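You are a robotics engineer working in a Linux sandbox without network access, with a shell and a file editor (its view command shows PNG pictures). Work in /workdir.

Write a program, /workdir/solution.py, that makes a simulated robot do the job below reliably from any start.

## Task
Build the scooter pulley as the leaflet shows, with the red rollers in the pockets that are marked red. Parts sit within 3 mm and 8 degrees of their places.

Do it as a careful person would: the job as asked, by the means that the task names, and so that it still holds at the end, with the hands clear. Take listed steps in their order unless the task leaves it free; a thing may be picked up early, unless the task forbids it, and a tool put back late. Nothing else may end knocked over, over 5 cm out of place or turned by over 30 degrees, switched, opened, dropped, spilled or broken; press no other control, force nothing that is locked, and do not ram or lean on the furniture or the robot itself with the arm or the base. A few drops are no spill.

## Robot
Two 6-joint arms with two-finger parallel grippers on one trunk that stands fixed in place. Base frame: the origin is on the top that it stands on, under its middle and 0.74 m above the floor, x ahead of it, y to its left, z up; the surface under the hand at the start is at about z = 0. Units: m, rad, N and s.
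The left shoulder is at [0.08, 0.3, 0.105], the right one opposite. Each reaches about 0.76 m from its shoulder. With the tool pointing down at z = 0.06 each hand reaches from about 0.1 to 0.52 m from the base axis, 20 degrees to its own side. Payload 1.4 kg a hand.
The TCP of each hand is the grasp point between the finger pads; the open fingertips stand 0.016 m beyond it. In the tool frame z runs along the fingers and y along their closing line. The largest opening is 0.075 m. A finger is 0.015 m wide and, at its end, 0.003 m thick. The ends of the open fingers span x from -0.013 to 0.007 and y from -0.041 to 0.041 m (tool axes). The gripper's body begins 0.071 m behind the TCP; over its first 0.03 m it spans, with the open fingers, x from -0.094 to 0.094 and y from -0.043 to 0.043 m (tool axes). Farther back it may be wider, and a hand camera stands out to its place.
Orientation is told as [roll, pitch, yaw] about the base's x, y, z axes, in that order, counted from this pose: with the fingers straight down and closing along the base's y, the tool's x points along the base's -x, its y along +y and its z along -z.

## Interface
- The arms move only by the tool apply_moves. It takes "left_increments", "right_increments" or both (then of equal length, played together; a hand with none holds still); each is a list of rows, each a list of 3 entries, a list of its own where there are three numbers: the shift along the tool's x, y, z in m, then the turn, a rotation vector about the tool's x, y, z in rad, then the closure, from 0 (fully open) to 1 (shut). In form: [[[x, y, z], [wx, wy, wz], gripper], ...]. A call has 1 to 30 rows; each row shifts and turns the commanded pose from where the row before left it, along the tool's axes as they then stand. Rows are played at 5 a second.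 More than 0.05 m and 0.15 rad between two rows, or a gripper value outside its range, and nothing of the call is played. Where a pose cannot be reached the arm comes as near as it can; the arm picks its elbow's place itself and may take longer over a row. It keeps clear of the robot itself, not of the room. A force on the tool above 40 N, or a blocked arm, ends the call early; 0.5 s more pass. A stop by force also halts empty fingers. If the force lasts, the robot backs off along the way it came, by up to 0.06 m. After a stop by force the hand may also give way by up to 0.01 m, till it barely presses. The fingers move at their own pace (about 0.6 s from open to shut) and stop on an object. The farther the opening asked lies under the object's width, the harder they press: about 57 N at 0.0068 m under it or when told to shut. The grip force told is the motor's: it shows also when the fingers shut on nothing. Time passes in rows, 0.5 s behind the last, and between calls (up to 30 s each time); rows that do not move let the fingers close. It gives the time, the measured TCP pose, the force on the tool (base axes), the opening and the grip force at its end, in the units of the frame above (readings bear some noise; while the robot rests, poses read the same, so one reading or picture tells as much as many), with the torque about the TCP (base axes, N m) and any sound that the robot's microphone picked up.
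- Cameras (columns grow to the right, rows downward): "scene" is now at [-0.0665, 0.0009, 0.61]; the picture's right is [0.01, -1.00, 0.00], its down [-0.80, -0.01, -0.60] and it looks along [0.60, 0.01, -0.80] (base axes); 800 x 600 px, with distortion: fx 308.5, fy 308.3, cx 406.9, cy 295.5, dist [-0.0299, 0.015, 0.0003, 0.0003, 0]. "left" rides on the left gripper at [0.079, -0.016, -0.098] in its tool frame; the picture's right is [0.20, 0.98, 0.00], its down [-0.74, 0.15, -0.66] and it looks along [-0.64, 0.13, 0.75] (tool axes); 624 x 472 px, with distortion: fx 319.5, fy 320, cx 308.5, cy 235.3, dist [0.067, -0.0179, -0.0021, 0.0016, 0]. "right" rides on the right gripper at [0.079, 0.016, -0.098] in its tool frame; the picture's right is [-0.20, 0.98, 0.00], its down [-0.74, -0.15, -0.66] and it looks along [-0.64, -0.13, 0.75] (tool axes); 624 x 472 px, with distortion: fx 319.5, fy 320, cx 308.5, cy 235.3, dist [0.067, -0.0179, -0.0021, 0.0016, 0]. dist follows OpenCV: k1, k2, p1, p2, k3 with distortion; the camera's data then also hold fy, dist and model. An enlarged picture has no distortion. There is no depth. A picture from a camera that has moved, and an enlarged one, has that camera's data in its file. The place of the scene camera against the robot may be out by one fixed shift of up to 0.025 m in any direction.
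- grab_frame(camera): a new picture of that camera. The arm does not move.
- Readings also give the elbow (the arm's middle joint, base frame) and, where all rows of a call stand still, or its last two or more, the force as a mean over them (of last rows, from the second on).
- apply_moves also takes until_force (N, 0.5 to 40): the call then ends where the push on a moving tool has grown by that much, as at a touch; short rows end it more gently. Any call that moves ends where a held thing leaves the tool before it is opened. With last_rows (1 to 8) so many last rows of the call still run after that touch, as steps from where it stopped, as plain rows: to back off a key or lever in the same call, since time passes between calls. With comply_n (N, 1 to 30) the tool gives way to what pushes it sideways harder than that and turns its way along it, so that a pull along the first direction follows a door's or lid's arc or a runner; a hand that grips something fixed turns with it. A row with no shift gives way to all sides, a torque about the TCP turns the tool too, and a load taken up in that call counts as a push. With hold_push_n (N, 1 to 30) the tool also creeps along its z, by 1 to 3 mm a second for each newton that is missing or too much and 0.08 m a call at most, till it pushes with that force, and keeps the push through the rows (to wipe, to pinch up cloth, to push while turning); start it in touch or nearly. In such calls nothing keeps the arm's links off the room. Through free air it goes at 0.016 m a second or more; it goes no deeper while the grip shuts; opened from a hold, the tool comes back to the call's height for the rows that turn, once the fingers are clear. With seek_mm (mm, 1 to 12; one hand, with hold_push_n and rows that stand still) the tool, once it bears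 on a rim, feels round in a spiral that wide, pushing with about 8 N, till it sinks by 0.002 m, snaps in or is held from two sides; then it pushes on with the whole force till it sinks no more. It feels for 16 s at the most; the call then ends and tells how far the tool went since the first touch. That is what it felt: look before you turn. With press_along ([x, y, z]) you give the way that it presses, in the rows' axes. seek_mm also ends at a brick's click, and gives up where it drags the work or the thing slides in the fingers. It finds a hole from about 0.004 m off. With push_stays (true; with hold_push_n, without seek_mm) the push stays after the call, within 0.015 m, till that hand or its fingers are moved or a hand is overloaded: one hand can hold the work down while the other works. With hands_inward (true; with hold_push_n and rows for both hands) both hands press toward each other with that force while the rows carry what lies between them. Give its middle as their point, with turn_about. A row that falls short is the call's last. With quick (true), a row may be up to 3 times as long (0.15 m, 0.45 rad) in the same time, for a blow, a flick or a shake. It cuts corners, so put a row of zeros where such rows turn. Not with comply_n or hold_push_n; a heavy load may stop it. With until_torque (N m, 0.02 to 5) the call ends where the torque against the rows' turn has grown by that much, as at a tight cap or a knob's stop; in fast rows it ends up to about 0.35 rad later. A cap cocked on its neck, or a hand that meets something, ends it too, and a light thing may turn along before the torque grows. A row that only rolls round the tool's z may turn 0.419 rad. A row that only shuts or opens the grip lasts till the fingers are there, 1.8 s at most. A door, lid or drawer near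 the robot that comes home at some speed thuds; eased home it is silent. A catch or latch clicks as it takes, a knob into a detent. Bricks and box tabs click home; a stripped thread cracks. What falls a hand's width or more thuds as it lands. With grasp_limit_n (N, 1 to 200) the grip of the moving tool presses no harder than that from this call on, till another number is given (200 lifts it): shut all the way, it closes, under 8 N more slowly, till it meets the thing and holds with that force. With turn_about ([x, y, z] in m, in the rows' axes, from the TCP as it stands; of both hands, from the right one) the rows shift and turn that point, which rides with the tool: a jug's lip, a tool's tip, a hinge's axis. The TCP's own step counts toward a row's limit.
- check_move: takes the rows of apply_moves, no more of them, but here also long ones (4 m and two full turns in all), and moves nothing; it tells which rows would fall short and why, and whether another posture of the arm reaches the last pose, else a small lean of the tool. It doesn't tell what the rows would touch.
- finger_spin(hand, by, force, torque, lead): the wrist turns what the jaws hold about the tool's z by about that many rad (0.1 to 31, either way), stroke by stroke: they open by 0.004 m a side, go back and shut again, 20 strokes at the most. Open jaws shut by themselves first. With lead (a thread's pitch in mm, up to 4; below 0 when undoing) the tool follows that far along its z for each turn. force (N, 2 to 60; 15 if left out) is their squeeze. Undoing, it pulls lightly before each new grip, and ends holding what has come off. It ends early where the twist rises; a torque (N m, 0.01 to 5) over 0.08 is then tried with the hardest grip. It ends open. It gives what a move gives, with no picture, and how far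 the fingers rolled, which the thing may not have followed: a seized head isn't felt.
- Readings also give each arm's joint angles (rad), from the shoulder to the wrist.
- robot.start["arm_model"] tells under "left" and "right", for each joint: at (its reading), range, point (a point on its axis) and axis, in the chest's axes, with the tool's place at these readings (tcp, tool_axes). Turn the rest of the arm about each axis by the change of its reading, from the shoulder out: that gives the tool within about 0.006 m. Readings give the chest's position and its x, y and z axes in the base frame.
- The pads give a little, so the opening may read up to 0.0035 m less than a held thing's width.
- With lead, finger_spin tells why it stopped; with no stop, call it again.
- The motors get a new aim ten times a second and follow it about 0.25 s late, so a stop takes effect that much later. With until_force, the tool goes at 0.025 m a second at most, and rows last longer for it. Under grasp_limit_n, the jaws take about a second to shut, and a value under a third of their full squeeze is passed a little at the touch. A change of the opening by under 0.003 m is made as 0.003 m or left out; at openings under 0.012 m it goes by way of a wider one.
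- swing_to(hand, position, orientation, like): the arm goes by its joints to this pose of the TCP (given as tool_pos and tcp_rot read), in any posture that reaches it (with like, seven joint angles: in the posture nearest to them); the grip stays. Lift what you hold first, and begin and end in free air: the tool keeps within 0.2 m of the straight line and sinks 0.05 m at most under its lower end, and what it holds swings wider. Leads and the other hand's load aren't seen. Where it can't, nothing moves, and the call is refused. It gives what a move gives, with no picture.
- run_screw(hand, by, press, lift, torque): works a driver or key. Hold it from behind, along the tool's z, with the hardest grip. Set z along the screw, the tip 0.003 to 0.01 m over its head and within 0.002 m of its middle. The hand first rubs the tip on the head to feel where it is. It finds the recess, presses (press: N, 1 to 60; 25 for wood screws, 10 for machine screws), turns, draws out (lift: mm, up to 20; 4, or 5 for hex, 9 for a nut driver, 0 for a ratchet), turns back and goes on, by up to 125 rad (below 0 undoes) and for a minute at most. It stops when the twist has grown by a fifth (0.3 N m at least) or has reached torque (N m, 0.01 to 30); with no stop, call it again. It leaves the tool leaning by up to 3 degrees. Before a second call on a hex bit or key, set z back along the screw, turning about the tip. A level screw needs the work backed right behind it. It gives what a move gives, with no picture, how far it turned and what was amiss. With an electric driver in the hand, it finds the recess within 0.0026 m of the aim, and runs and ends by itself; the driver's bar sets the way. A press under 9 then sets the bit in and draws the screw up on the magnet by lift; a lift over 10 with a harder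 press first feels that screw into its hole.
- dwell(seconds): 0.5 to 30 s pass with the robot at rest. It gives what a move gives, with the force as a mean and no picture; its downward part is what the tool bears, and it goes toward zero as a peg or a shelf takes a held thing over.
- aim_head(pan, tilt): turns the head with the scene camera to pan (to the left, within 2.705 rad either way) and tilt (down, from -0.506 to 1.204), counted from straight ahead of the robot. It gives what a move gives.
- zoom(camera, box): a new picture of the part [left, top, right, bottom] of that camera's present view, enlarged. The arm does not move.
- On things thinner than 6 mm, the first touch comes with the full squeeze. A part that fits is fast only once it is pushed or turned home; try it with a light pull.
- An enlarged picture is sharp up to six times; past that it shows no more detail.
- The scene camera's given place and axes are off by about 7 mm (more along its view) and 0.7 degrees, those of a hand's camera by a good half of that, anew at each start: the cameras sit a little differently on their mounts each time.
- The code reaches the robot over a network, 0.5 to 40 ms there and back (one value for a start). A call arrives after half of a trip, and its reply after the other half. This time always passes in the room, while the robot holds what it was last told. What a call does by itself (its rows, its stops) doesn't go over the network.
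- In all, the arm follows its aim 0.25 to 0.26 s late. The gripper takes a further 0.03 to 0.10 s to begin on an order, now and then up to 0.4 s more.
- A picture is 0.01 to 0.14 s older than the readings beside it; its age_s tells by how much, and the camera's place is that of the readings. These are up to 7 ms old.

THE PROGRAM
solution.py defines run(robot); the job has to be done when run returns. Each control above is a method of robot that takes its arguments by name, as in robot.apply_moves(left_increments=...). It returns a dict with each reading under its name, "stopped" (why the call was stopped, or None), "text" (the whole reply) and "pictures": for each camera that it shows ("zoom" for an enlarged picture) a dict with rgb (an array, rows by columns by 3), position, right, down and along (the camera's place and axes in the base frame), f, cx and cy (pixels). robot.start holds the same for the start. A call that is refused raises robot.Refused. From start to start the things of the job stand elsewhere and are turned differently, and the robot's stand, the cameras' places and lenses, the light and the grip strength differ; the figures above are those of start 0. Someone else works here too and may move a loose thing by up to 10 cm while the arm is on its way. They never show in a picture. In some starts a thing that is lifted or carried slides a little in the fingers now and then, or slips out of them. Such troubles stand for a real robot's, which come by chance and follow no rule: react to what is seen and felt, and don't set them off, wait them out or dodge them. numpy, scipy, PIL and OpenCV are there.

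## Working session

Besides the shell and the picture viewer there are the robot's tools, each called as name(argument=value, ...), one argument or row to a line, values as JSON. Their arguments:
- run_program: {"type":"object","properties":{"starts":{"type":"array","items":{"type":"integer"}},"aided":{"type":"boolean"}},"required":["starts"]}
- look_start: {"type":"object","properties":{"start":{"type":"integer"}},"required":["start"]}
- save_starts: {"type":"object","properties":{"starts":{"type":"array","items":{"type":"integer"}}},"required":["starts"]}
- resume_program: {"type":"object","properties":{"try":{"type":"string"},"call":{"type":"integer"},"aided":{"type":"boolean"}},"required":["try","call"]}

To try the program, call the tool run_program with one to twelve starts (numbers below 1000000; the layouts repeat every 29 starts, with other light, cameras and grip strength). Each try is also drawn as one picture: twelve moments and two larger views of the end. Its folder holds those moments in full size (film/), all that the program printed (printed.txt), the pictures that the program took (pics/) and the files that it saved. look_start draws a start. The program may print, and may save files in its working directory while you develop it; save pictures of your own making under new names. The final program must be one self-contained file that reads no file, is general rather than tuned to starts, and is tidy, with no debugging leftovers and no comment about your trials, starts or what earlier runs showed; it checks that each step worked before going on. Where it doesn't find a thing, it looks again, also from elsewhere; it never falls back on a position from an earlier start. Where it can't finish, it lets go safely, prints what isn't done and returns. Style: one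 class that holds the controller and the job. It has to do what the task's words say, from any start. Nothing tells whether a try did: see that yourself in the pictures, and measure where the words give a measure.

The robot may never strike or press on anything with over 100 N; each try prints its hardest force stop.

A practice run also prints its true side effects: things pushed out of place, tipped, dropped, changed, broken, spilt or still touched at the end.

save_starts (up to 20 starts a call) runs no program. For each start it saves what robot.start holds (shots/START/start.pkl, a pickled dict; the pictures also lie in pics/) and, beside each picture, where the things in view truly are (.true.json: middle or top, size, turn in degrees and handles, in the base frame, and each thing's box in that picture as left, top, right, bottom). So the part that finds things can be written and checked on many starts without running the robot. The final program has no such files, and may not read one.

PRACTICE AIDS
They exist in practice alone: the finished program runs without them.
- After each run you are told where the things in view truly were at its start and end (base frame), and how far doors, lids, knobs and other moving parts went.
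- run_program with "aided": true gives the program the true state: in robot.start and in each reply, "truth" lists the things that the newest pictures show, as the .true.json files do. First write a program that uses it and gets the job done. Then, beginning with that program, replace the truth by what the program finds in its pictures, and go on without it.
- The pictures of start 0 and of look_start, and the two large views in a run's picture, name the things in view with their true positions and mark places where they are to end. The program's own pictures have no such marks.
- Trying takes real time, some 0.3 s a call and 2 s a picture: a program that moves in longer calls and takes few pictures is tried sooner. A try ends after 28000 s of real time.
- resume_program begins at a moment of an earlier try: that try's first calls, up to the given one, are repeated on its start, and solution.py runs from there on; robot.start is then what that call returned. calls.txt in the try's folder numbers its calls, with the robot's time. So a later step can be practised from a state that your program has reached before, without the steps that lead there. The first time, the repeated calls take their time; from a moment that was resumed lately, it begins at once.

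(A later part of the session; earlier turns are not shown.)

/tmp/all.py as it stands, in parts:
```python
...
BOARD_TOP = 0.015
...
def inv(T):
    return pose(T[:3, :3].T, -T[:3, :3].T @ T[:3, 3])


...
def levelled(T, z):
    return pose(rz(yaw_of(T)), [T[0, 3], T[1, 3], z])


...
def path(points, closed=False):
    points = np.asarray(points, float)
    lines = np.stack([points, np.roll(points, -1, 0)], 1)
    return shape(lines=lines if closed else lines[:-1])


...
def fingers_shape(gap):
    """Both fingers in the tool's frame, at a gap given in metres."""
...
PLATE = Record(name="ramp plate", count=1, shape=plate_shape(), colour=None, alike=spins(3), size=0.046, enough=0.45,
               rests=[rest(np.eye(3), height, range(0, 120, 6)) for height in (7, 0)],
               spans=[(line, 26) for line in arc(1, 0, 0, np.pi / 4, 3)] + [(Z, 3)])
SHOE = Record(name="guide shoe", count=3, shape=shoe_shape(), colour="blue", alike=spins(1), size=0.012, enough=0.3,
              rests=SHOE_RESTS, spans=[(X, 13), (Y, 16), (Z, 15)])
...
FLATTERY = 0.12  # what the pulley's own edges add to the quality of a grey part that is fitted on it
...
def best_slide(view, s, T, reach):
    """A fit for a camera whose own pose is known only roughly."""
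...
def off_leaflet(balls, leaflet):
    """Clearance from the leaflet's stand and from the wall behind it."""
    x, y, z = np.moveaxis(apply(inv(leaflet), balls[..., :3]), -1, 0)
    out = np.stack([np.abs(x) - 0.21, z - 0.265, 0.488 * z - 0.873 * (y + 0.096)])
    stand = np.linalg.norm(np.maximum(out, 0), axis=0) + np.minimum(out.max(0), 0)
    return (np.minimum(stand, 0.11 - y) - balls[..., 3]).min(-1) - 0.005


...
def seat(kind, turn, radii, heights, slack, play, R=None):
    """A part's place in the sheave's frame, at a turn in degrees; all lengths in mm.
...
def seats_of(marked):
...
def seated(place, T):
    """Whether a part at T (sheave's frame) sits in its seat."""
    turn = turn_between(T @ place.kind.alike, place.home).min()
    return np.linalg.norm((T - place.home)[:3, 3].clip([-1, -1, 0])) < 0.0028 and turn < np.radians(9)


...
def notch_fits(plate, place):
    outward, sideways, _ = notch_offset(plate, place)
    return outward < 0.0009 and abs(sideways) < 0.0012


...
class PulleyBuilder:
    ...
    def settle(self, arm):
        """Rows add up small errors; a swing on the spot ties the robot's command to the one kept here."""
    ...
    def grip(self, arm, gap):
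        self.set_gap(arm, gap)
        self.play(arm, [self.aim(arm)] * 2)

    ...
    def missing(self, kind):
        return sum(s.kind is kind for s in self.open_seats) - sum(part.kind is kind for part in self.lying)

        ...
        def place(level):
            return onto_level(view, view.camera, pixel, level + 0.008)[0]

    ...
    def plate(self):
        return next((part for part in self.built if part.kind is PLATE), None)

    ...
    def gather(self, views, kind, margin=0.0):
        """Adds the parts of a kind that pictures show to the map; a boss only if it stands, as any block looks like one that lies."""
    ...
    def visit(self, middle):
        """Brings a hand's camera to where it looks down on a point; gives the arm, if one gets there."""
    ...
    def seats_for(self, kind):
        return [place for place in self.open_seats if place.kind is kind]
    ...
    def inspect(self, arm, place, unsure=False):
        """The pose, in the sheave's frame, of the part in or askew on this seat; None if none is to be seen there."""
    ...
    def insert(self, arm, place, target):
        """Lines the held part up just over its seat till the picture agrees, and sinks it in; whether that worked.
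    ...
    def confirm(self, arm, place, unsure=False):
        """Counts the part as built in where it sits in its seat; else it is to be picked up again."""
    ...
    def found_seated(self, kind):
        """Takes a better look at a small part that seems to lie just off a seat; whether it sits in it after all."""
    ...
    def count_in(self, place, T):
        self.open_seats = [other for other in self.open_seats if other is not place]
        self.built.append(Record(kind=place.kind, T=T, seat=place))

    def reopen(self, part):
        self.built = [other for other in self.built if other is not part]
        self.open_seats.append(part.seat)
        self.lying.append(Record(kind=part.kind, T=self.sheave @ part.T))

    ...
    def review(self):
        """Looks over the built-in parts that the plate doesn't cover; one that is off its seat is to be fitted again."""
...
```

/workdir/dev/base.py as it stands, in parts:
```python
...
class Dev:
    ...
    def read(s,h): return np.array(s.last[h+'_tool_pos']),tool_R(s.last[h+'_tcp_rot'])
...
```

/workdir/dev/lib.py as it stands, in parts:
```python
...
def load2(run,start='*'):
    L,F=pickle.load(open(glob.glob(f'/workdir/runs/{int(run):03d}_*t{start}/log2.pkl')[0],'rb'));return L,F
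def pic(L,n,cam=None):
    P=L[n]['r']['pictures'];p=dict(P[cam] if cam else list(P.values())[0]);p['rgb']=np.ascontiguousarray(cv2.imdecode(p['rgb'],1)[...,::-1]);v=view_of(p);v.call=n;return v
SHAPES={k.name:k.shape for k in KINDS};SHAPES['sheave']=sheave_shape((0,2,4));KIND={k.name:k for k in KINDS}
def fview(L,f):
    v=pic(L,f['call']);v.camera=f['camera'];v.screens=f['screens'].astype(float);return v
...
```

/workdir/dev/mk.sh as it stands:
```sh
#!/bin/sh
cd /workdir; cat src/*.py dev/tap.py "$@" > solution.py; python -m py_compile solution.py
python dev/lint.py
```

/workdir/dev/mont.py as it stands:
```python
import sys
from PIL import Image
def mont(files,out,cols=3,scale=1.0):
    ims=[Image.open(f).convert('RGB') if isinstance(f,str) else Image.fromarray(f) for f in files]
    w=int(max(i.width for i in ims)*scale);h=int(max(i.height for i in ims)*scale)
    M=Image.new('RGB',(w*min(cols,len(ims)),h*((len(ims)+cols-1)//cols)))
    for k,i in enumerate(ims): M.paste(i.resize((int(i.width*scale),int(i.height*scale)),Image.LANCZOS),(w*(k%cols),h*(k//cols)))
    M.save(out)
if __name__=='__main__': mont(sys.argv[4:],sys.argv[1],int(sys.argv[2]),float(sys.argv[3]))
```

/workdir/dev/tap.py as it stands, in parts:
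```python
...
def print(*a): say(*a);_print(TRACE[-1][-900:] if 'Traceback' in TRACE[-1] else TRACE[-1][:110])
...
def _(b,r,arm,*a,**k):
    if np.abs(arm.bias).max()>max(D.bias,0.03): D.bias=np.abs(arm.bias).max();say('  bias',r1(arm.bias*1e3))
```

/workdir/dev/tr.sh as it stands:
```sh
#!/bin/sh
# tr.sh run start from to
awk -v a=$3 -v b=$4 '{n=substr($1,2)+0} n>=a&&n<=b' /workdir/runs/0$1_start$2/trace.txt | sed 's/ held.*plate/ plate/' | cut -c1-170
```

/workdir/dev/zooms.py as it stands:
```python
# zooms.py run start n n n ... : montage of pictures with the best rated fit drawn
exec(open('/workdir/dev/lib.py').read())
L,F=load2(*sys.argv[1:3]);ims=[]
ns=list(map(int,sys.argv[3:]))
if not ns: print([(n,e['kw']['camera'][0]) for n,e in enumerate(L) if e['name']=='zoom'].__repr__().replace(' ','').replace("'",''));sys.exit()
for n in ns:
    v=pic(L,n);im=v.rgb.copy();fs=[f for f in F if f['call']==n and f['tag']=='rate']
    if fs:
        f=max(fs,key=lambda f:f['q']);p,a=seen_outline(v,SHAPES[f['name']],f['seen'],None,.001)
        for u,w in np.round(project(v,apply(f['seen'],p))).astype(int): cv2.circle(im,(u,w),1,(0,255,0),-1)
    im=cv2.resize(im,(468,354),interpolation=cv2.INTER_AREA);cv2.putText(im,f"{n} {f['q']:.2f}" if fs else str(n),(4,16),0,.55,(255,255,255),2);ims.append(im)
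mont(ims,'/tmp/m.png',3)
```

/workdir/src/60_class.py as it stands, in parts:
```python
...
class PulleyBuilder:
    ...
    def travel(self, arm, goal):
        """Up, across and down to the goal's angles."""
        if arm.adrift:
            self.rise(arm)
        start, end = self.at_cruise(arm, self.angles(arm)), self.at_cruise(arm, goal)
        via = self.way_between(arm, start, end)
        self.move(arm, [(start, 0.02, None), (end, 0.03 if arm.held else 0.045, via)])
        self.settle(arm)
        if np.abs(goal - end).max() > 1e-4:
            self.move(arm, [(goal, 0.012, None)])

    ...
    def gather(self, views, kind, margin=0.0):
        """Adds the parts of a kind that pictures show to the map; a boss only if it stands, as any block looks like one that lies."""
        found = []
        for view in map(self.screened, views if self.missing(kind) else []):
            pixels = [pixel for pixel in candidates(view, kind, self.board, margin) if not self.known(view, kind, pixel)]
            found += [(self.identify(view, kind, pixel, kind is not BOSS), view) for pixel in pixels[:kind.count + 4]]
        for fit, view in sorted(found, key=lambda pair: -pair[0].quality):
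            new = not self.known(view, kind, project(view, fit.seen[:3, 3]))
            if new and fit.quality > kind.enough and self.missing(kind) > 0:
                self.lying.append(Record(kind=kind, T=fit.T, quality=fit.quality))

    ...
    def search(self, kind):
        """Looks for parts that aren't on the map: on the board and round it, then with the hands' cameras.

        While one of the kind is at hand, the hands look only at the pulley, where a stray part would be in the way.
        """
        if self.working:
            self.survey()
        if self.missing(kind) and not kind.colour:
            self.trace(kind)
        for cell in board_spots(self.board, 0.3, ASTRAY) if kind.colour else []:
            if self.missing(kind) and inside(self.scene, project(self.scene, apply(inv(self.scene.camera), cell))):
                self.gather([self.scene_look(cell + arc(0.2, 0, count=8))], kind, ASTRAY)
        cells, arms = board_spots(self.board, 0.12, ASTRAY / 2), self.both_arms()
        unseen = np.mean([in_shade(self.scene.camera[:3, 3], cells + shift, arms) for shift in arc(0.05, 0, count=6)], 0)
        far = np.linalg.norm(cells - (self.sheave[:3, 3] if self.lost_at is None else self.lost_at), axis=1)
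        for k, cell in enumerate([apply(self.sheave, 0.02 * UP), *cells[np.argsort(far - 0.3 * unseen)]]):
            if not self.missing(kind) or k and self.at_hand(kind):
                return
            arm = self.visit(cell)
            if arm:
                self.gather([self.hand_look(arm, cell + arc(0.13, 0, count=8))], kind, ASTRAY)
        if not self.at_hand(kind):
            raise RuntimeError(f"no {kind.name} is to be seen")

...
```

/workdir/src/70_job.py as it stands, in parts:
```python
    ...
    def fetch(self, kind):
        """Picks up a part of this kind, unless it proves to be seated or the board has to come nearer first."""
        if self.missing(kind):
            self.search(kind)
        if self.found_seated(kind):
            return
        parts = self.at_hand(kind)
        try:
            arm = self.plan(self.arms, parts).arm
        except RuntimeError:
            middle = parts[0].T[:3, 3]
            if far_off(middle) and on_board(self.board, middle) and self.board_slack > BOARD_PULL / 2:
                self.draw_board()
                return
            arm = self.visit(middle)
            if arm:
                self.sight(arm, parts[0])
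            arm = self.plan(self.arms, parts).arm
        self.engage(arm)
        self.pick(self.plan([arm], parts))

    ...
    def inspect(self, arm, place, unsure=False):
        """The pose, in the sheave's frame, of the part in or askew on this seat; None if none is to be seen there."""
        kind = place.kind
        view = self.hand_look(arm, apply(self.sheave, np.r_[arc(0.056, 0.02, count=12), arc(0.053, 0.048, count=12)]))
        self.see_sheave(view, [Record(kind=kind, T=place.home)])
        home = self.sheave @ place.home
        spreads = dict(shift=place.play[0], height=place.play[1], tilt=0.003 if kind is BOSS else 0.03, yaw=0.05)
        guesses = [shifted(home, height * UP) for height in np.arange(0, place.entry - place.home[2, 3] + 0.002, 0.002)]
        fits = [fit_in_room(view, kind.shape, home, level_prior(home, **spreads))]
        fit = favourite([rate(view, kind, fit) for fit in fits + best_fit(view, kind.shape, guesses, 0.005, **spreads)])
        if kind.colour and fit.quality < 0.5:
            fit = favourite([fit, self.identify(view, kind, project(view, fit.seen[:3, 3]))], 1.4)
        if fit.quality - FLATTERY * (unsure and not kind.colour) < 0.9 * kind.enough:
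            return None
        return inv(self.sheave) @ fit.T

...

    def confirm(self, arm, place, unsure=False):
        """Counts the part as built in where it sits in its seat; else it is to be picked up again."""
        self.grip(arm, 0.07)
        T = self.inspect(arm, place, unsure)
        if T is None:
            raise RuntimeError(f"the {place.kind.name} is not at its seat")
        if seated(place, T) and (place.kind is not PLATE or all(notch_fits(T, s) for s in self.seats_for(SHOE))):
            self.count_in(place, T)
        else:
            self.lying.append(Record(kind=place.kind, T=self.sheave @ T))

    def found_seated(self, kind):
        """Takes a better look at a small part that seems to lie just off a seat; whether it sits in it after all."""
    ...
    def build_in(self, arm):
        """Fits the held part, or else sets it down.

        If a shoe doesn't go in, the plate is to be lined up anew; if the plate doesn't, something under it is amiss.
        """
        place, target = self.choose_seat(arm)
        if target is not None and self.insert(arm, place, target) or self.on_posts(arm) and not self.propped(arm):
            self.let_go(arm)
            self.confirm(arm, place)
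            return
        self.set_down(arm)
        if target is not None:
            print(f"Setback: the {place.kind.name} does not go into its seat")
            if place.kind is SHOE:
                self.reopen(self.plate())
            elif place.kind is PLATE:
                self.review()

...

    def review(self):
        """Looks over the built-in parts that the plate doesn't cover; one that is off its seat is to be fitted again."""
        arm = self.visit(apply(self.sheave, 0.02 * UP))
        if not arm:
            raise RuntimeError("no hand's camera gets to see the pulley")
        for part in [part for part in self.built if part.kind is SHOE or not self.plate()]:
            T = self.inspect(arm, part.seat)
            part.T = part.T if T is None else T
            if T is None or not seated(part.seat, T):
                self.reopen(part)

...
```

```bash
cd /workdir && cat > dev/t_empty.py <<'E'
# what inspect() says of an empty hub / bare sheave (calibration pictures, roller inspections)
exec(open('/workdir/dev/lib.py').read())
np.set_printoptions(precision=2,suppress=True,linewidth=200)
import collections
Q=collections.defaultdict(list)
_rate=rate;best=[]
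def rate(v,k,f):
    f=_rate(v,k,f);best.append(f.quality);return f
for run_,start in [(31,s) for s in (32,33,34,36,37,38,39,40,41,42)]+[(32,43),(30,27),(30,30)]:
    L,F=load2(run_,start)
    # empty hub: pictures with the boss in the hand are no use; take the 'seat' pictures for the plate and calibration for the boss
    b=PulleyBuilder.__new__(PulleyBuilder);b.sheave_shape=SHAPES['sheave'];seats=seats_of([0,2,4])
    sees=[f for f in F if f['tag']=='see'];st=[f for f in F if f['tag']=='seat']
    def test(v,sheave,place,built,tag):
        b.sheave=sheave;b.built=built;b.board=levelled(sheave,BOARD_TOP);b.hand_look=lambda *a:v;best.clear()
        try: T=b.inspect(None,place,True)
        except RuntimeError as e: return
        Q[tag].append(max(best))
        if T is not None and tag[0]=='n': print(tag,start,v.call,seated(place,T),max(best))
    for f in [f for f in st if f['name']=='yellow roller'][-2:]:
        s=[g for g in sees if g['call']==f['call']][0];sh=s['camera']@s['seen']
        built=[Record(kind=p.kind,T=p.home) for p in seats[:7]]
        v=fview(L,f);v.screens=v.screens[:len(fingers_shape(.07).faces)];test(v,sh,seats[7],built,'no plate')
    for f in [f for f in st if f['name']=='red roller'][:2]:
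        s=[g for g in sees if g['call']==f['call']][0];sh=s['camera']@s['seen']
        v=fview(L,f);v.screens=v.screens[:len(fingers_shape(.07).faces)];test(v,sh,seats[0],[],'boss')
    s=sees[0];sh=s['camera']@s['seen'];hand=L[s['call']]['kw']['camera']
    D=s['camera']@inv(pic(L,s['call']).told)
    for n in [n for n,e in enumerate(L[:s['call']]) if e['name']=='zoom' and e['kw']['camera']==hand][:3]:
        v=pic(L,n);v.camera=D@v.told;v.screens=np.zeros((0,3,3));g=best_slide(v,b.sheave_shape,sh,0.03)
        v.camera=sh@inv(g.seen);test(v,sh,seats[0],[],'no boss')
for k,v in Q.items(): print(k,np.sort(v))
E
python dev/t_empty.py
```

```text
no plate [0.36 0.38 0.4  0.4  0.41 0.41 0.42 0.42 0.42 0.45 0.45 0.45 0.46 0.46 0.46 0.47 0.47 0.48 0.49 0.49 0.49 0.49 0.5  0.5 ]
boss [0.7  0.7  0.75 0.75 0.75 0.75 0.76 0.76 0.76 0.77 0.77 0.78 0.78 0.78 0.79 0.79 0.79 0.8  0.8  0.81 0.81 0.81 0.82 0.82]
no boss [0.34 0.34 0.34 0.35 0.35 0.36 0.36 0.36 0.36 0.37 0.37 0.37 0.37 0.37 0.38 0.38 0.38 0.38 0.38 0.39 0.39 0.39 0.39 0.39 0.39 0.4  0.4  0.4  0.4  0.4  0.4  0.4  0.4  0.4  0.41 0.41 0.41 0.42 0.42]
```

```bash
cd /workdir && python - <<'E'
import sys;sys.path.insert(0,'dev');from ed import *
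put(70,'review','''    def review(self):
        """Looks over the rollers or, once the plate is on, the shoes; one that is off its seat is to be fitted again."""
        for part in [part for part in self.built if part.kind is SHOE or part.kind.colour and not self.plate()]:
            self.reopen(part)
            self.found_seated(part.kind)
''')
put(70,'confirm','''    def confirm(self, arm, place, unsure=False):
        """Whether a part is at this seat. It counts as built in if it sits right; else it is to be picked up again."""
        self.grip(arm, 0.07)
        T = self.inspect(arm, place, unsure)
        if T is None:
            return False
        if seated(place, T) and (place.kind is not PLATE or all(notch_fits(T, s) for s in self.seats_for(SHOE))):
            self.count_in(place, T)
        else:
            self.lying.append(Record(kind=place.kind, T=self.sheave @ T))
        return True
''')
sub(70,'''            self.confirm(arm, place)
            return
''','''            if not self.confirm(arm, place):
                raise RuntimeError(f"the {place.kind.name} is not at its seat")
            return
''')
sub(70,'''        if fit.quality - FLATTERY * (unsure and not kind.colour) < 0.9 * kind.enough:''','''        if fit.quality < (0.46 + FLATTERY if unsure and not kind.colour else 0.9 * kind.enough):''')
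sub(70,'''        if self.found_seated(kind):
            return
        parts''','''        if not self.seats_for(kind) or self.found_seated(kind):
            return
        parts''')
sub(60,'''            arm = self.visit(cell)
            if arm:
                self.gather(''','''            arm = self.visit(cell)
            if arm and not k and not kind.colour:
                self.confirm(arm, self.seats_for(kind)[0], unsure=True)
            if arm:
                self.gather(''')
sub(60,'''        if arm.adrift:
            self.settle(arm)
        ends =''','''        if arm.adrift or np.abs(arm.bias).max() > 0.02:
            self.settle(arm)
        ends =''')
E
sed -i 's/max(D.bias,0.03)/max(D.bias,0.02)/' dev/tap.py; sh dev/mk.sh; sh dev/tr.sh 32 43 44 49; python dev/zooms.py 32 43 46 48 149
```

```text
[46]   miss [0.7,0.2,43.5,0.2,-0.1,0.1] q 0.74 0.78 held [-2.1,-0.0,-1.7,0.3,0.1,0.1]  
[48]   miss [0.3,-0.3,16.6,-0.4,-0.3,0.0] q 0.75 0.75 held [-4.8,-0.5,10.0,0.1,0.7,0.0]  
[48]   lower True [0.3,-0.3,16.6,-0.4,-0.3,0.0] [0.3, 0.4, 1.2]
[49] ROBOT apply_moves ['stopped in row 1 (left hand): the held thing left the tool; the commanded pose is now the measured one']
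[49] Setback: a move ended early: stopped in row 1 (left hand): the held thing left the tool; the commanded pose is now the measured one
```

View /tmp/m.png

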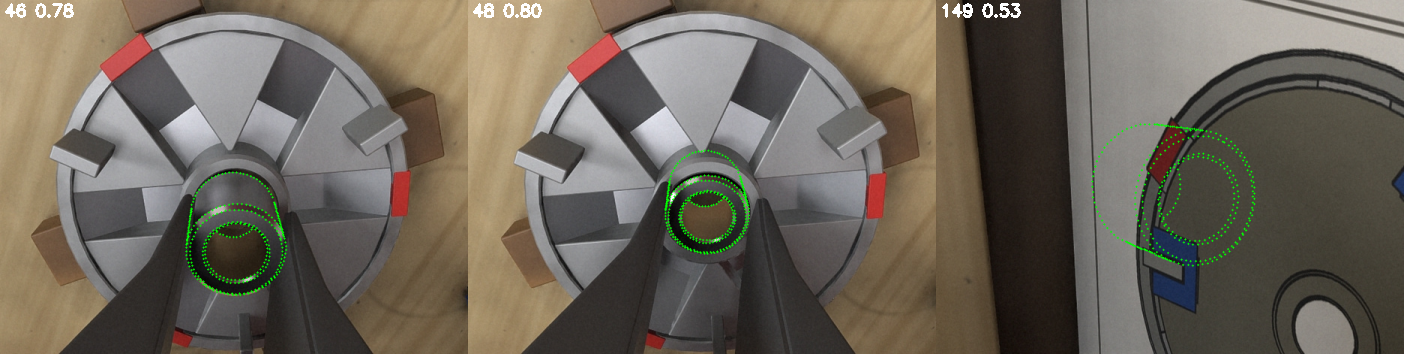

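```bash
cd /workdir && python - <<'E'
import sys;sys.path.insert(0,'dev');from ed import *
sub(60,'''            if new and fit.quality > kind.enough and self.missing(kind) > 0:''','''            drawn = off_leaflet(np.r_[fit.T[:3, 3], -0.003][None], self.leaflet) < 0
            if new and not drawn and fit.quality > kind.enough and self.missing(kind) > 0:''')
E
sh dev/mk.sh; cp -r src bak/src_033
```

```text
(no output)
```

run_program(
  starts=[43,45,46,47,48,49,50,52,55,58,59,30],
  aided=true,
)

```text
start 43: the program ran to its end; ended at 1134 s after 597 calls; force stops 0; side effects: none; picture: runs/033_start43/film.png
truly, at the start (base frame, m): red roller middle [0.28, 0.13, 0.024], turned -51.0 degrees; yellow roller middle [0.474, 0.286, 0.024], turned -51.0 degrees; red roller middle [0.237, 0.095, 0.024], turned -51.0 degrees; yellow roller middle [0.517, 0.321, 0.024], turned -51.0 degrees; red roller middle [0.194, 0.061, 0.024], turned -51.0 degrees; yellow roller middle [0.56, 0.355, 0.024], turned -51.0 degrees; pulley boss middle [0.525, 0.274, 0.029], turned 156.0 degrees; ramp plate middle [0.636, 0.261, 0.03], turned -141.0 degrees; guide shoe middle [0.486, 0.075, 0.023], turned -91.0 degrees; guide shoe middle [0.369, 0.093, 0.023], turned 51.0 degrees; guide shoe middle [0.187, -0.037, 0.023], turned -173.0 degrees; pulley sheave middle [0.418, 0.157, 0.037], turned -141.0 degrees; pulley board middle [0.43, 0.142, 0.015], turned -141.0 degrees; leaflet middle [0.59, -0.057, 0.133], turned -141.0 degrees
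truly, at the end (base frame, m): yellow roller middle [0.439, 0.17, 0.034], turned 31.0 degrees; yellow roller middle [0.418, 0.132, 0.034], turned -89.0 degrees; yellow roller middle [0.395, 0.169, 0.034], turned 151.0 degrees; pulley boss middle [0.417, 0.157, 0.029], turned 152.0 degrees; ramp plate middle [0.417, 0.157, 0.051], turned -30.0 degrees; guide shoe middle [0.458, 0.157, 0.049], turned -1.0 degrees; guide shoe middle [0.397, 0.192, 0.049], turned 120.0 degrees; guide shoe middle [0.397, 0.122, 0.049], turned -119.0 degrees
[105] Setback: the red roller is no longer where it was seen
[207] Setback: a move ended early: stopped in row 14 (left hand): the held thing left the tool; the commanded 
[225] Setback: a move ended early: stopped in row 14 (left hand): the held thing left the tool; the commanded 
[466] Setback: the guide shoe does not go into its seat
[588] found seated
[591] found seated
[594] found seated
[594] The pulley is built.

start 45: the program ran to its end; ended at 518 s after 303 calls; force stops 0; side effects: none; picture: runs/033_start45/film.png
truly, at the start (base frame, m): red roller middle [0.441, -0.322, 0.024], turned 48.0 degrees; yellow roller middle [0.254, -0.156, 0.024], turned 48.0 degrees; red roller middle [0.482, -0.358, 0.024], turned 48.0 degrees; yellow roller middle [0.213, -0.119, 0.024], turned 48.0 degrees; red roller middle [0.523, -0.395, 0.024], turned 48.0 degrees; yellow roller middle [0.172, -0.082, 0.024], turned 48.0 degrees; pulley boss middle [0.585, -0.247, 0.029], turned 105.0 degrees; ramp plate middle [0.252, 0.008, 0.03], turned -42.0 degrees; guide shoe middle [0.402, -0.097, 0.023], turned 54.0 degrees; guide shoe middle [0.509, -0.096, 0.023], turned -111.0 degrees; guide shoe middle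 [0.629, -0.367, 0.023], turned 150.0 degrees; pulley sheave middle [0.391, -0.19, 0.037], turned -42.0 degrees; pulley board middle [0.404, -0.175, 0.015], turned -42.0 degrees; leaflet middle [0.561, 0.03, 0.133], turned -43.0 degrees
truly, at the end (base frame, m): pulley boss middle [0.391, -0.19, 0.029], turned 120.0 degrees; ramp plate middle [0.391, -0.19, 0.051], turned -42.0 degrees; guide shoe middle [0.378, -0.152, 0.049], turned 108.0 degrees; guide shoe middle [0.363, -0.22, 0.049], turned -132.0 degrees; guide shoe middle [0.43, -0.198, 0.049], turned -12.0 degrees
[294] found seated
[297] found seated
[300] found seated
[300] The pulley is built.

start 46: the program ran to its end; ended at 889 s after 514 calls; force stops 0; side effects: none; picture: runs/033_start46/film.png
truly, at the start (base frame, m): red roller middle [0.292, 0.116, 0.024], turned -51.0 degrees; yellow roller middle [0.487, 0.273, 0.024], turned -51.0 degrees; red roller middle [0.249, 0.081, 0.024], turned -51.0 degrees; yellow roller middle [0.53, 0.307, 0.024], turned -51.0 degrees; red roller middle [0.206, 0.047, 0.024], turned -51.0 degrees; yellow roller middle [0.572, 0.341, 0.024], turned -51.0 degrees; pulley boss middle [0.534, 0.118, 0.029], turned 144.0 degrees; ramp plate middle [0.648, 0.248, 0.03], turned -141.0 degrees; guide shoe middle [0.471, 0.243, 0.023], turned 5.0 degrees; guide shoe middle [0.314, 0.086, 0.023], turned 175.0 degrees; guide shoe middle [0.209, -0.074, 0.023], turned -164.0 degrees; pulley sheave middle [0.43, 0.143, 0.037], turned -141.0 degrees; pulley board middle [0.443, 0.128, 0.015], turned -141.0 degrees; leaflet middle [0.603, -0.071, 0.133], turned -141.0 degrees
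truly, at the end (base frame, m): yellow roller middle [0.406, 0.154, 0.034], turned -23.0 degrees; yellow roller middle [0.45, 0.16, 0.034], turned -143.0 degrees; yellow roller middle [0.434, 0.119, 0.034], turned 97.0 degrees; pulley boss middle [0.43, 0.144, 0.029], turned 140.0 degrees; ramp plate middle [0.429, 0.145, 0.051], turned -23.0 degrees; guide shoe middle [0.47, 0.15, 0.049], turned 6.0 degrees; guide shoe middle [0.405, 0.177, 0.049], turned 127.0 degrees; guide shoe middle [0.414, 0.108, 0.049], turned -113.0 degrees
[119] Setback: the yellow roller is no longer where it was seen
[251] Setback: the sheave is no longer where it was seen
[417] Setback: the guide shoe does not go into its seat
[505] found seated
[508] found seated
[511] found seated
[511] The pulley is built.

start 47: the program ran to its end; ended at 589 s after 332 calls; force stops 0; side effects: none; picture: runs/033_start47/film.png
truly, at the start (base frame, m): red roller middle [0.26, 0.099, 0.024], turned -41.0 degrees; yellow roller middle [0.424, 0.288, 0.024], turned -41.0 degrees; red roller middle [0.223, 0.058, 0.024], turned -41.0 degrees; yellow roller middle [0.46, 0.329, 0.024], turned -41.0 degrees; red roller middle [0.187, 0.016, 0.024], turned -41.0 degrees; yellow roller middle [0.496, 0.371, 0.024], turned -41.0 degrees; pulley boss middle [0.383, -0.039, 0.029], turned 51.0 degrees; ramp plate middle [0.587, 0.291, 0.03], turned -131.0 degrees; guide shoe middle [0.259, -0.011, 0.023], turned 150.0 degrees; guide shoe middle [0.307, 0.091, 0.023], turned -119.0 degrees; guide shoe middle [0.187, -0.104, 0.023], turned 103.0 degrees; pulley sheave middle [0.391, 0.151, 0.037], turned -131.0 degrees; pulley board middle [0.406, 0.137, 0.015], turned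 -131.0 degrees; leaflet middle [0.594, -0.046, 0.133], turned -131.0 degrees
truly, at the end (base frame, m): yellow roller middle [0.365, 0.156, 0.034], turned -12.0 degrees; yellow roller middle [0.399, 0.127, 0.034], turned -72.0 degrees; yellow roller middle [0.408, 0.17, 0.034], turned -134.0 degrees; pulley boss middle [0.391, 0.151, 0.029], turned 42.0 degrees; ramp plate middle [0.39, 0.15, 0.051], turned 108.0 degrees; guide shoe middle [0.361, 0.178, 0.049], turned 137.0 degrees; guide shoe middle [0.382, 0.111, 0.049], turned -102.0 degrees; guide shoe middle [0.429, 0.163, 0.049], turned 17.0 degrees
[42] Setback: a move ended early: stopped in row 15 (left hand): the held thing left the tool; the commanded p
[184] Setback: the yellow roller is no longer where it was seen
[323] found seated
[326] found seated
[329] found seated
[329] The pulley is built.

start 48: the program ran to its end; ended at 586 s after 370 calls; force stops 0; side effects: none; picture: runs/033_start48/film.png
truly, at the start (base frame, m): red roller middle [0.226, 0.151, 0.024], turned 6.0 degrees; yellow roller middle [0.2, 0.4, 0.024], turned 6.0 degrees; red roller middle [0.231, 0.097, 0.024], turned 6.0 degrees; yellow roller middle [0.195, 0.455, 0.024], turned 6.0 degrees; red roller middle [0.237, 0.042, 0.024], turned 6.0 degrees; yellow roller middle [0.189, 0.509, 0.024], turned 6.0 degrees; pulley boss middle [0.425, 0.23, 0.029], turned 2.0 degrees; ramp plate middle [0.309, 0.522, 0.03], turned -84.0 degrees; guide shoe middle [0.344, 0.382, 0.023], turned 17.0 degrees; guide shoe middle [0.375, 0.115, 0.023], turned -81.0 degrees; guide shoe middle [0.372, 0.058, 0.023], turned -38.0 degrees; pulley sheave middle [0.278, 0.282, 0.037], turned -84.0 degrees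; pulley board middle [0.298, 0.284, 0.015], turned -84.0 degrees
truly, at the end (base frame, m): yellow roller middle [0.302, 0.271, 0.034], turned -25.0 degrees; yellow roller middle [0.276, 0.308, 0.034], turned -85.0 degrees; pulley boss middle [0.278, 0.282, 0.029], turned 6.0 degrees; ramp plate middle [0.279, 0.282, 0.051], turned -85.0 degrees; guide shoe middle [0.302, 0.249, 0.049], turned -54.0 degrees; guide shoe middle [0.295, 0.319, 0.049], turned 65.0 degrees; guide shoe middle [0.238, 0.278, 0.049], turned -174.0 degrees; pulley sheave middle [0.279, 0.282, 0.037], turned -85.0 degrees; pulley board middle [0.298, 0.284, 0.015], turned -84.0 degrees
[360] found seated
[363] found seated
[366] found seated
[366] The pulley is built.

start 49: the program ran to its end; ended at 495 s after 291 calls; force stops 0; side effects: none; picture: runs/033_start49/film.png
truly, at the start (base frame, m): red roller middle [0.267, 0.097, 0.024], turned -40.0 degrees; yellow roller middle [0.427, 0.289, 0.024], turned -40.0 degrees; red roller middle [0.231, 0.054, 0.024], turned -40.0 degrees; yellow roller middle [0.462, 0.331, 0.024], turned -40.0 degrees; red roller middle [0.196, 0.012, 0.024], turned -40.0 degrees; yellow roller middle [0.497, 0.373, 0.024], turned -40.0 degrees; pulley boss middle [0.301, 0.058, 0.029], turned 120.0 degrees; ramp plate middle [0.59, 0.296, 0.03], turned -130.0 degrees; guide shoe middle [0.302, -0.026, 0.023], turned -84.0 degrees; guide shoe middle [0.507, 0.088, 0.023], turned -79.0 degrees; guide shoe middle [0.218, -0.13, 0.023], turned 56.0 degrees; pulley sheave middle [0.397, 0.151, 0.037], turned -130.0 degrees; pulley board middle [0.412, 0.138, 0.015], turned -130.0 degrees; leaflet middle [0.584, -0.049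, 0.133], turned -130.0 degrees
truly, at the end (base frame, m): yellow roller middle [0.371, 0.156, 0.034], turned -11.0 degrees; yellow roller middle [0.414, 0.17, 0.034], turned 47.0 degrees; yellow roller middle [0.405, 0.126, 0.034], turned -71.0 degrees; pulley boss middle [0.397, 0.151, 0.029], turned 123.0 degrees; ramp plate middle [0.397, 0.151, 0.051], turned -132.0 degrees; guide shoe middle [0.389, 0.112, 0.049], turned -101.0 degrees; guide shoe middle [0.435, 0.164, 0.049], turned 19.0 degrees; guide shoe middle [0.367, 0.178, 0.049], turned 139.0 degrees
[283] found seated
[286] found seated
[289] found seated
[289] The pulley is built.

start 50: the program ran to its end; ended at 592 s after 334 calls; force stops 0; side effects: none; picture: runs/033_start50/film.png
truly, at the start (base frame, m): red roller middle [0.282, 0.13, 0.024], turned -48.0 degrees; yellow roller middle [0.469, 0.296, 0.024], turned -48.0 degrees; red roller middle [0.241, 0.094, 0.024], turned -48.0 degrees; yellow roller middle [0.511, 0.333, 0.024], turned -48.0 degrees; red roller middle [0.2, 0.057, 0.024], turned -48.0 degrees; yellow roller middle [0.552, 0.369, 0.024], turned -48.0 degrees; pulley boss middle [0.53, 0.261, 0.029], turned 103.0 degrees; ramp plate middle [0.632, 0.279, 0.03], turned -138.0 degrees; guide shoe middle [0.38, -0.045, 0.023], turned 41.0 degrees; guide shoe middle [0.372, 0.009, 0.023], turned -30.0 degrees; guide shoe middle [0.224, -0.107, 0.023], turned 38.0 degrees; pulley sheave middle [0.419, 0.164, 0.037], turned -138.0 degrees; pulley board middle [0.433, 0.149, 0.015], turned -138.0 degrees; leaflet middle [0.615, -0.035, 0.133], turned -138.0 degrees
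truly, at the end (base frame, m): yellow roller middle [0.395, 0.172, 0.034], turned 163.0 degrees; yellow roller middle [0.424, 0.139, 0.034], turned -78.0 degrees; yellow roller middle [0.437, 0.182, 0.034], turned 43.0 degrees; pulley boss middle [0.419, 0.164, 0.029], turned 95.0 degrees; ramp plate middle [0.419, 0.164, 0.051], turned -17.0 degrees; guide shoe middle [0.407, 0.125, 0.049], turned -108.0 degrees; guide shoe middle [0.391, 0.194, 0.049], turned 132.0 degrees; guide shoe middle [0.459, 0.173, 0.049], turned 12.0 degrees
[34] Setback: the boss is no longer where it was seen
[325] found seated
[328] found seated
[331] found seated
[331] The pulley is built.

start 52: the program ran to its end; ended at 528 s after 301 calls; force stops 0; side effects: none; picture: runs/033_start52/film.png
truly, at the start (base frame, m): red roller middle [0.281, 0.112, 0.024], turned -51.0 degrees; yellow roller middle [0.474, 0.271, 0.024], turned -51.0 degrees; red roller middle [0.239, 0.077, 0.024], turned -51.0 degrees; yellow roller middle [0.516, 0.306, 0.024], turned -51.0 degrees; red roller middle [0.196, 0.042, 0.024], turned -51.0 degrees; yellow roller middle [0.559, 0.341, 0.024], turned -51.0 degrees; pulley boss middle [0.324, -0.038, 0.029], turned 70.0 degrees; ramp plate middle [0.635, 0.248, 0.03], turned -141.0 degrees; guide shoe middle [0.471, 0.203, 0.023], turned 99.0 degrees; guide shoe middle [0.53, 0.071, 0.023], turned -66.0 degrees; guide shoe middle [0.221, -0.069, 0.023], turned 55.0 degrees; pulley sheave middle [0.419, 0.141, 0.037], turned -141.0 degrees; pulley board middle [0.432, 0.126, 0.015], turned -141.0 degrees; leaflet middle [0.589, -0.073, 0.133], turned -140.0 degrees
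truly, at the end (base frame, m): yellow roller middle [0.439, 0.158, 0.034], turned 37.0 degrees; yellow roller middle [0.423, 0.116, 0.034], turned -80.0 degrees; yellow roller middle [0.395, 0.15, 0.034], turned 160.0 degrees; pulley boss middle [0.419, 0.141, 0.029], turned 66.0 degrees; ramp plate middle [0.42, 0.142, 0.051], turned -21.0 degrees; guide shoe middle [0.46, 0.148, 0.049], turned 9.0 degrees; guide shoe middle [0.394, 0.174, 0.049], turned 129.0 degrees; guide shoe middle [0.405, 0.104, 0.049], turned -111.0 degrees
[292] found seated
[295] found seated
[298] found seated
[298] The pulley is built.

start 55: the program did not end by itself; ended at 285 s after 166 calls; force stops 0; side effects: none; picture: runs/033_start55/film.png
truly, at the start (base frame, m): red roller middle [0.205, 0.031, 0.024], turned -41.0 degrees; yellow roller middle [0.37, 0.219, 0.024], turned -41.0 degrees; red roller middle [0.169, -0.011, 0.024], turned -41.0 degrees; yellow roller middle [0.406, 0.26, 0.024], turned -41.0 degrees; red roller middle [0.133, -0.052, 0.024], turned -41.0 degrees; yellow roller middle [0.443, 0.301, 0.024], turned -41.0 degrees; pulley boss middle [0.313, -0.124, 0.029], turned -56.0 degrees; ramp plate middle [0.533, 0.222, 0.03], turned -131.0 degrees; guide shoe middle [0.328, -0.09, 0.023], turned -119.0 degrees; guide shoe middle [0.487, 0.046, 0.023], turned -36.0 degrees; guide shoe middle [0.176, -0.111, 0.023], turned 87.0 degrees; pulley sheave middle [0.337, 0.082, 0.037], turned -131.0 degrees; pulley board middle [0.352, 0.068, 0.015], turned -131.0 degrees; leaflet middle [0.533, -0.115, 0.133], turned -131.0 degrees
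truly, at the end (base frame, m): red roller middle [0.32, 0.062, 0.034], turned 48.0 degrees; yellow roller middle [0.37, 0.219, 0.024], turned -41.0 degrees; red roller middle [0.328, 0.106, 0.034], turned 110.0 degrees; yellow roller middle [0.406, 0.26, 0.024], turned -41.0 degrees; red roller middle [0.362, 0.077, 0.034], turned -12.0 degrees; yellow roller middle [0.498, 0.378, 0.024], turned 116.0 degrees; pulley boss middle [0.337, 0.081, 0.029], turned -75.0 degrees; ramp plate middle [0.533, 0.222, 0.03], turned -131.0 degrees; guide shoe middle [0.328, -0.09, 0.023], turned -119.0 degrees; guide shoe middle [0.487, 0.046, 0.023], turned -36.0 degrees; guide shoe middle [0.176, -0.111, 0.023], turned 87.0 degrees
[160] Setback: the yellow roller is no longer where it was seen

start 58: the program ran to its end; ended at 550 s after 319 calls; force stops 0; side effects: none; picture: runs/033_start58/film.png
truly, at the start (base frame, m): red roller middle [0.206, 0.031, 0.024], turned -40.0 degrees; yellow roller middle [0.365, 0.224, 0.024], turned -40.0 degrees; red roller middle [0.171, -0.011, 0.024], turned -40.0 degrees; yellow roller middle [0.4, 0.267, 0.024], turned -40.0 degrees; red roller middle [0.136, -0.053, 0.024], turned -40.0 degrees; yellow roller middle [0.435, 0.309, 0.024], turned -40.0 degrees; pulley boss middle [0.476, 0.033, 0.029], turned 7.0 degrees; ramp plate middle [0.528, 0.232, 0.03], turned -130.0 degrees; guide shoe middle [0.201, -0.049, 0.023], turned 131.0 degrees; guide shoe middle [0.375, -0.1, 0.023], turned 52.0 degrees; guide shoe middle [0.222, -0.165, 0.023], turned 139.0 degrees; pulley sheave middle [0.336, 0.086, 0.037], turned -130.0 degrees; pulley board middle [0.351, 0.073, 0.015], turned -130.0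 degrees; leaflet middle [0.548, -0.089, 0.133], turned -130.0 degrees
truly, at the end (base frame, m): yellow roller middle [0.311, 0.09, 0.034], turned 171.0 degrees; yellow roller middle [0.352, 0.105, 0.034], turned 49.0 degrees; yellow roller middle [0.344, 0.061, 0.034], turned -71.0 degrees; pulley boss middle [0.336, 0.086, 0.029], turned -2.0 degrees; ramp plate middle [0.336, 0.086, 0.051], turned -131.0 degrees; guide shoe middle [0.305, 0.112, 0.049], turned 139.0 degrees; guide shoe middle [0.373, 0.099, 0.049], turned 19.0 degrees; guide shoe middle [0.328, 0.046, 0.049], turned -100.0 degrees
[310] found seated
[313] found seated
[316] found seated
[316] The pulley is built.

start 59: the program ran to its end; ended at 1072 s after 616 calls; force stops 0; side effects: none; picture: runs/033_start59/film.png
truly, at the start (base frame, m): red roller middle [0.383, 0.01, 0.024], turned -91.0 degrees; yellow roller middle [0.633, 0.004, 0.024], turned -91.0 degrees; red roller middle [0.328, 0.011, 0.024], turned -91.0 degrees; yellow roller middle [0.688, 0.002, 0.024], turned -91.0 degrees; red roller middle [0.273, 0.012, 0.024], turned -91.0 degrees; yellow roller middle [0.743, 0.001, 0.024], turned -91.0 degrees; pulley boss middle [0.363, -0.131, 0.029], turned -87.0 degrees; ramp plate middle [0.74, -0.119, 0.03], turned 179.0 degrees; guide shoe middle [0.381, -0.204, 0.023], turned -97.0 degrees; guide shoe middle [0.622, -0.139, 0.023], turned 145.0 degrees; guide shoe middle [0.2, -0.093, 0.023], turned 52.0 degrees; leaflet middle [0.53, -0.332, 0.133], turned 178.0 degrees; pulley board middle [0.506, -0.079, 0.015], turned 179.0 degrees; pulley sheave middle [0.507, -0.059, 0.037], turned 179.0 degrees
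truly, at the end (base frame, m): yellow roller middle [0.492, -0.08, 0.034], turned 55.0 degrees; yellow roller middle [0.532, -0.061, 0.034], turned -4.0 degrees; pulley boss middle [0.506, -0.058, 0.029], turned -102.0 degrees; ramp plate middle [0.506, -0.059, 0.051], turned 176.0 degrees; guide shoe middle [0.47, -0.076, 0.049], turned -155.0 degrees; guide shoe middle [0.539, -0.082, 0.049], turned -33.0 degrees; guide shoe middle [0.51, -0.018, 0.049], turned 86.0 degrees; leaflet middle [0.53, -0.332, 0.133], turned 178.0 degrees; pulley board middle [0.506, -0.079, 0.015], turned 179.0 degrees; pulley sheave middle [0.506, -0.059, 0.037], turned 175.0 degrees
[346] Setback: the guide shoe is no longer where it was seen
[474] Setback: the guide shoe does not go into its seat
[608] found seated
[611] found seated
[614] found seated
[614] The pulley is built.

start 30: the program ran to its end; ended at 981 s after 564 calls; force stops 0; side effects: none; picture: runs/033_start30/film.png
truly, at the start (base frame, m): red roller middle [0.383, 0.01, 0.024], turned -91.0 degrees; yellow roller middle [0.633, 0.004, 0.024], turned -91.0 degrees; red roller middle [0.328, 0.011, 0.024], turned -91.0 degrees; yellow roller middle [0.688, 0.002, 0.024], turned -91.0 degrees; red roller middle [0.273, 0.012, 0.024], turned -91.0 degrees; yellow roller middle [0.743, 0.001, 0.024], turned -91.0 degrees; pulley boss middle [0.363, -0.131, 0.029], turned -87.0 degrees; ramp plate middle [0.74, -0.119, 0.03], turned 179.0 degrees; guide shoe middle [0.381, -0.204, 0.023], turned -97.0 degrees; guide shoe middle [0.622, -0.139, 0.023], turned 145.0 degrees; guide shoe middle [0.2, -0.093, 0.023], turned 52.0 degrees; leaflet middle [0.526, -0.333, 0.133], turned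 179.0 degrees; pulley board middle [0.506, -0.079, 0.015], turned 179.0 degrees; pulley sheave middle [0.507, -0.059, 0.037], turned 179.0 degrees
truly, at the end (base frame, m): yellow roller middle [0.494, -0.08, 0.034], turned 58.0 degrees; yellow roller middle [0.533, -0.059, 0.034], turned -3.0 degrees; red roller middle [0.482, -0.057, 0.034], turned -2.0 degrees; yellow roller middle [0.495, -0.036, 0.034], turned -61.0 degrees; pulley boss middle [0.507, -0.058, 0.029], turned -178.0 degrees; ramp plate middle [0.507, -0.058, 0.051], turned 178.0 degrees; guide shoe middle [0.508, -0.017, 0.049], turned 88.0 degrees; guide shoe middle [0.542, -0.079, 0.049], turned -32.0 degrees; guide shoe middle [0.472, -0.077, 0.049], turned -151.0 degrees; leaflet middle [0.526, -0.333, 0.133], turned 179.0 degrees; pulley board middle [0.506, -0.079, 0.015], turned 179.0 degrees; pulley sheave middle [0.507, -0.058, 0.037], turned 178.0 degrees
[35] Setback: a move ended early: stopped in row 7 (right hand): the held thing left the tool; the commanded p
[52] Setback: a move ended early: stopped in row 9 (right hand): the held thing left the tool; the commanded p
[66] Setback: the boss is no longer where it was seen
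[78] Setback: a move ended early: stopped in row 8 (right hand): the held thing left the tool; the commanded p
[556] found seated
[559] found seated
[562] found seated
[562] The pulley is built.
```

```bash
cd /workdir && ls -la runs/033_start55 runs/033_start55/pics | head -20; cat runs/033_start55/printed.txt; tail -n 8 runs/033_start55/calls.txt | cut -c1-200; dmesg 2>/dev/null | tail -5; free -m; df -h /workdir | tail -1; du -sh runs
```

```text
runs/033_start55:
total 1464
drwxr-xr-x   4 agent agent    4096 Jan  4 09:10 .
drwxr-xr-x 124 agent agent    4096 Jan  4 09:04 ..
-rw-r--r--   1 agent agent    3429 Jan  1  1970 calls.txt
drwxr-xr-x   2 agent agent    4096 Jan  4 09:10 film
-rw-r--r--   1 agent agent 1343962 Jan  1  1970 film.png
drwxr-xr-x   2 agent agent    4096 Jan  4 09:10 pics
-rw-r--r--   1 agent agent      64 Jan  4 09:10 printed.txt
-rw-r--r--   1 agent agent  125636 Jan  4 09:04 solution.py

runs/033_start55/pics:
total 22776
drwxr-xr-x 2 agent agent   4096 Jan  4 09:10 .
drwxr-xr-x 4 agent agent   4096 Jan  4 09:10 ..
-rw-r--r-- 1 agent agent    277 Jan  1  1970 000_left.json
-rw-r--r-- 1 agent agent 392707 Jan  1  1970 000_left.png
-rw-r--r-- 1 agent agent    275 Jan  1  1970 000_right.json
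-rw-r--r-- 1 agent agent 434986 Jan  1  1970 000_right.png
-rw-r--r-- 1 agent agent    275 Jan  1  1970 000_scene.json
[160] Setback: the yellow roller is no longer where it was seen
159 273.7 s apply_moves
160 273.7 s zoom
161 281.4 s apply_moves
162 284.1 s apply_moves
163 284.8 s swing_to
164 284.9 s zoom
165 285.0 s zoom
166 285.0 s zoom
               total        used        free      shared  buff/cache   available
Mem:            3984         356        3368          13         497        3628
Swap:              0           0           0
/dev/vda        252G  9.0G   73G  11% /
7.2G	runs
```

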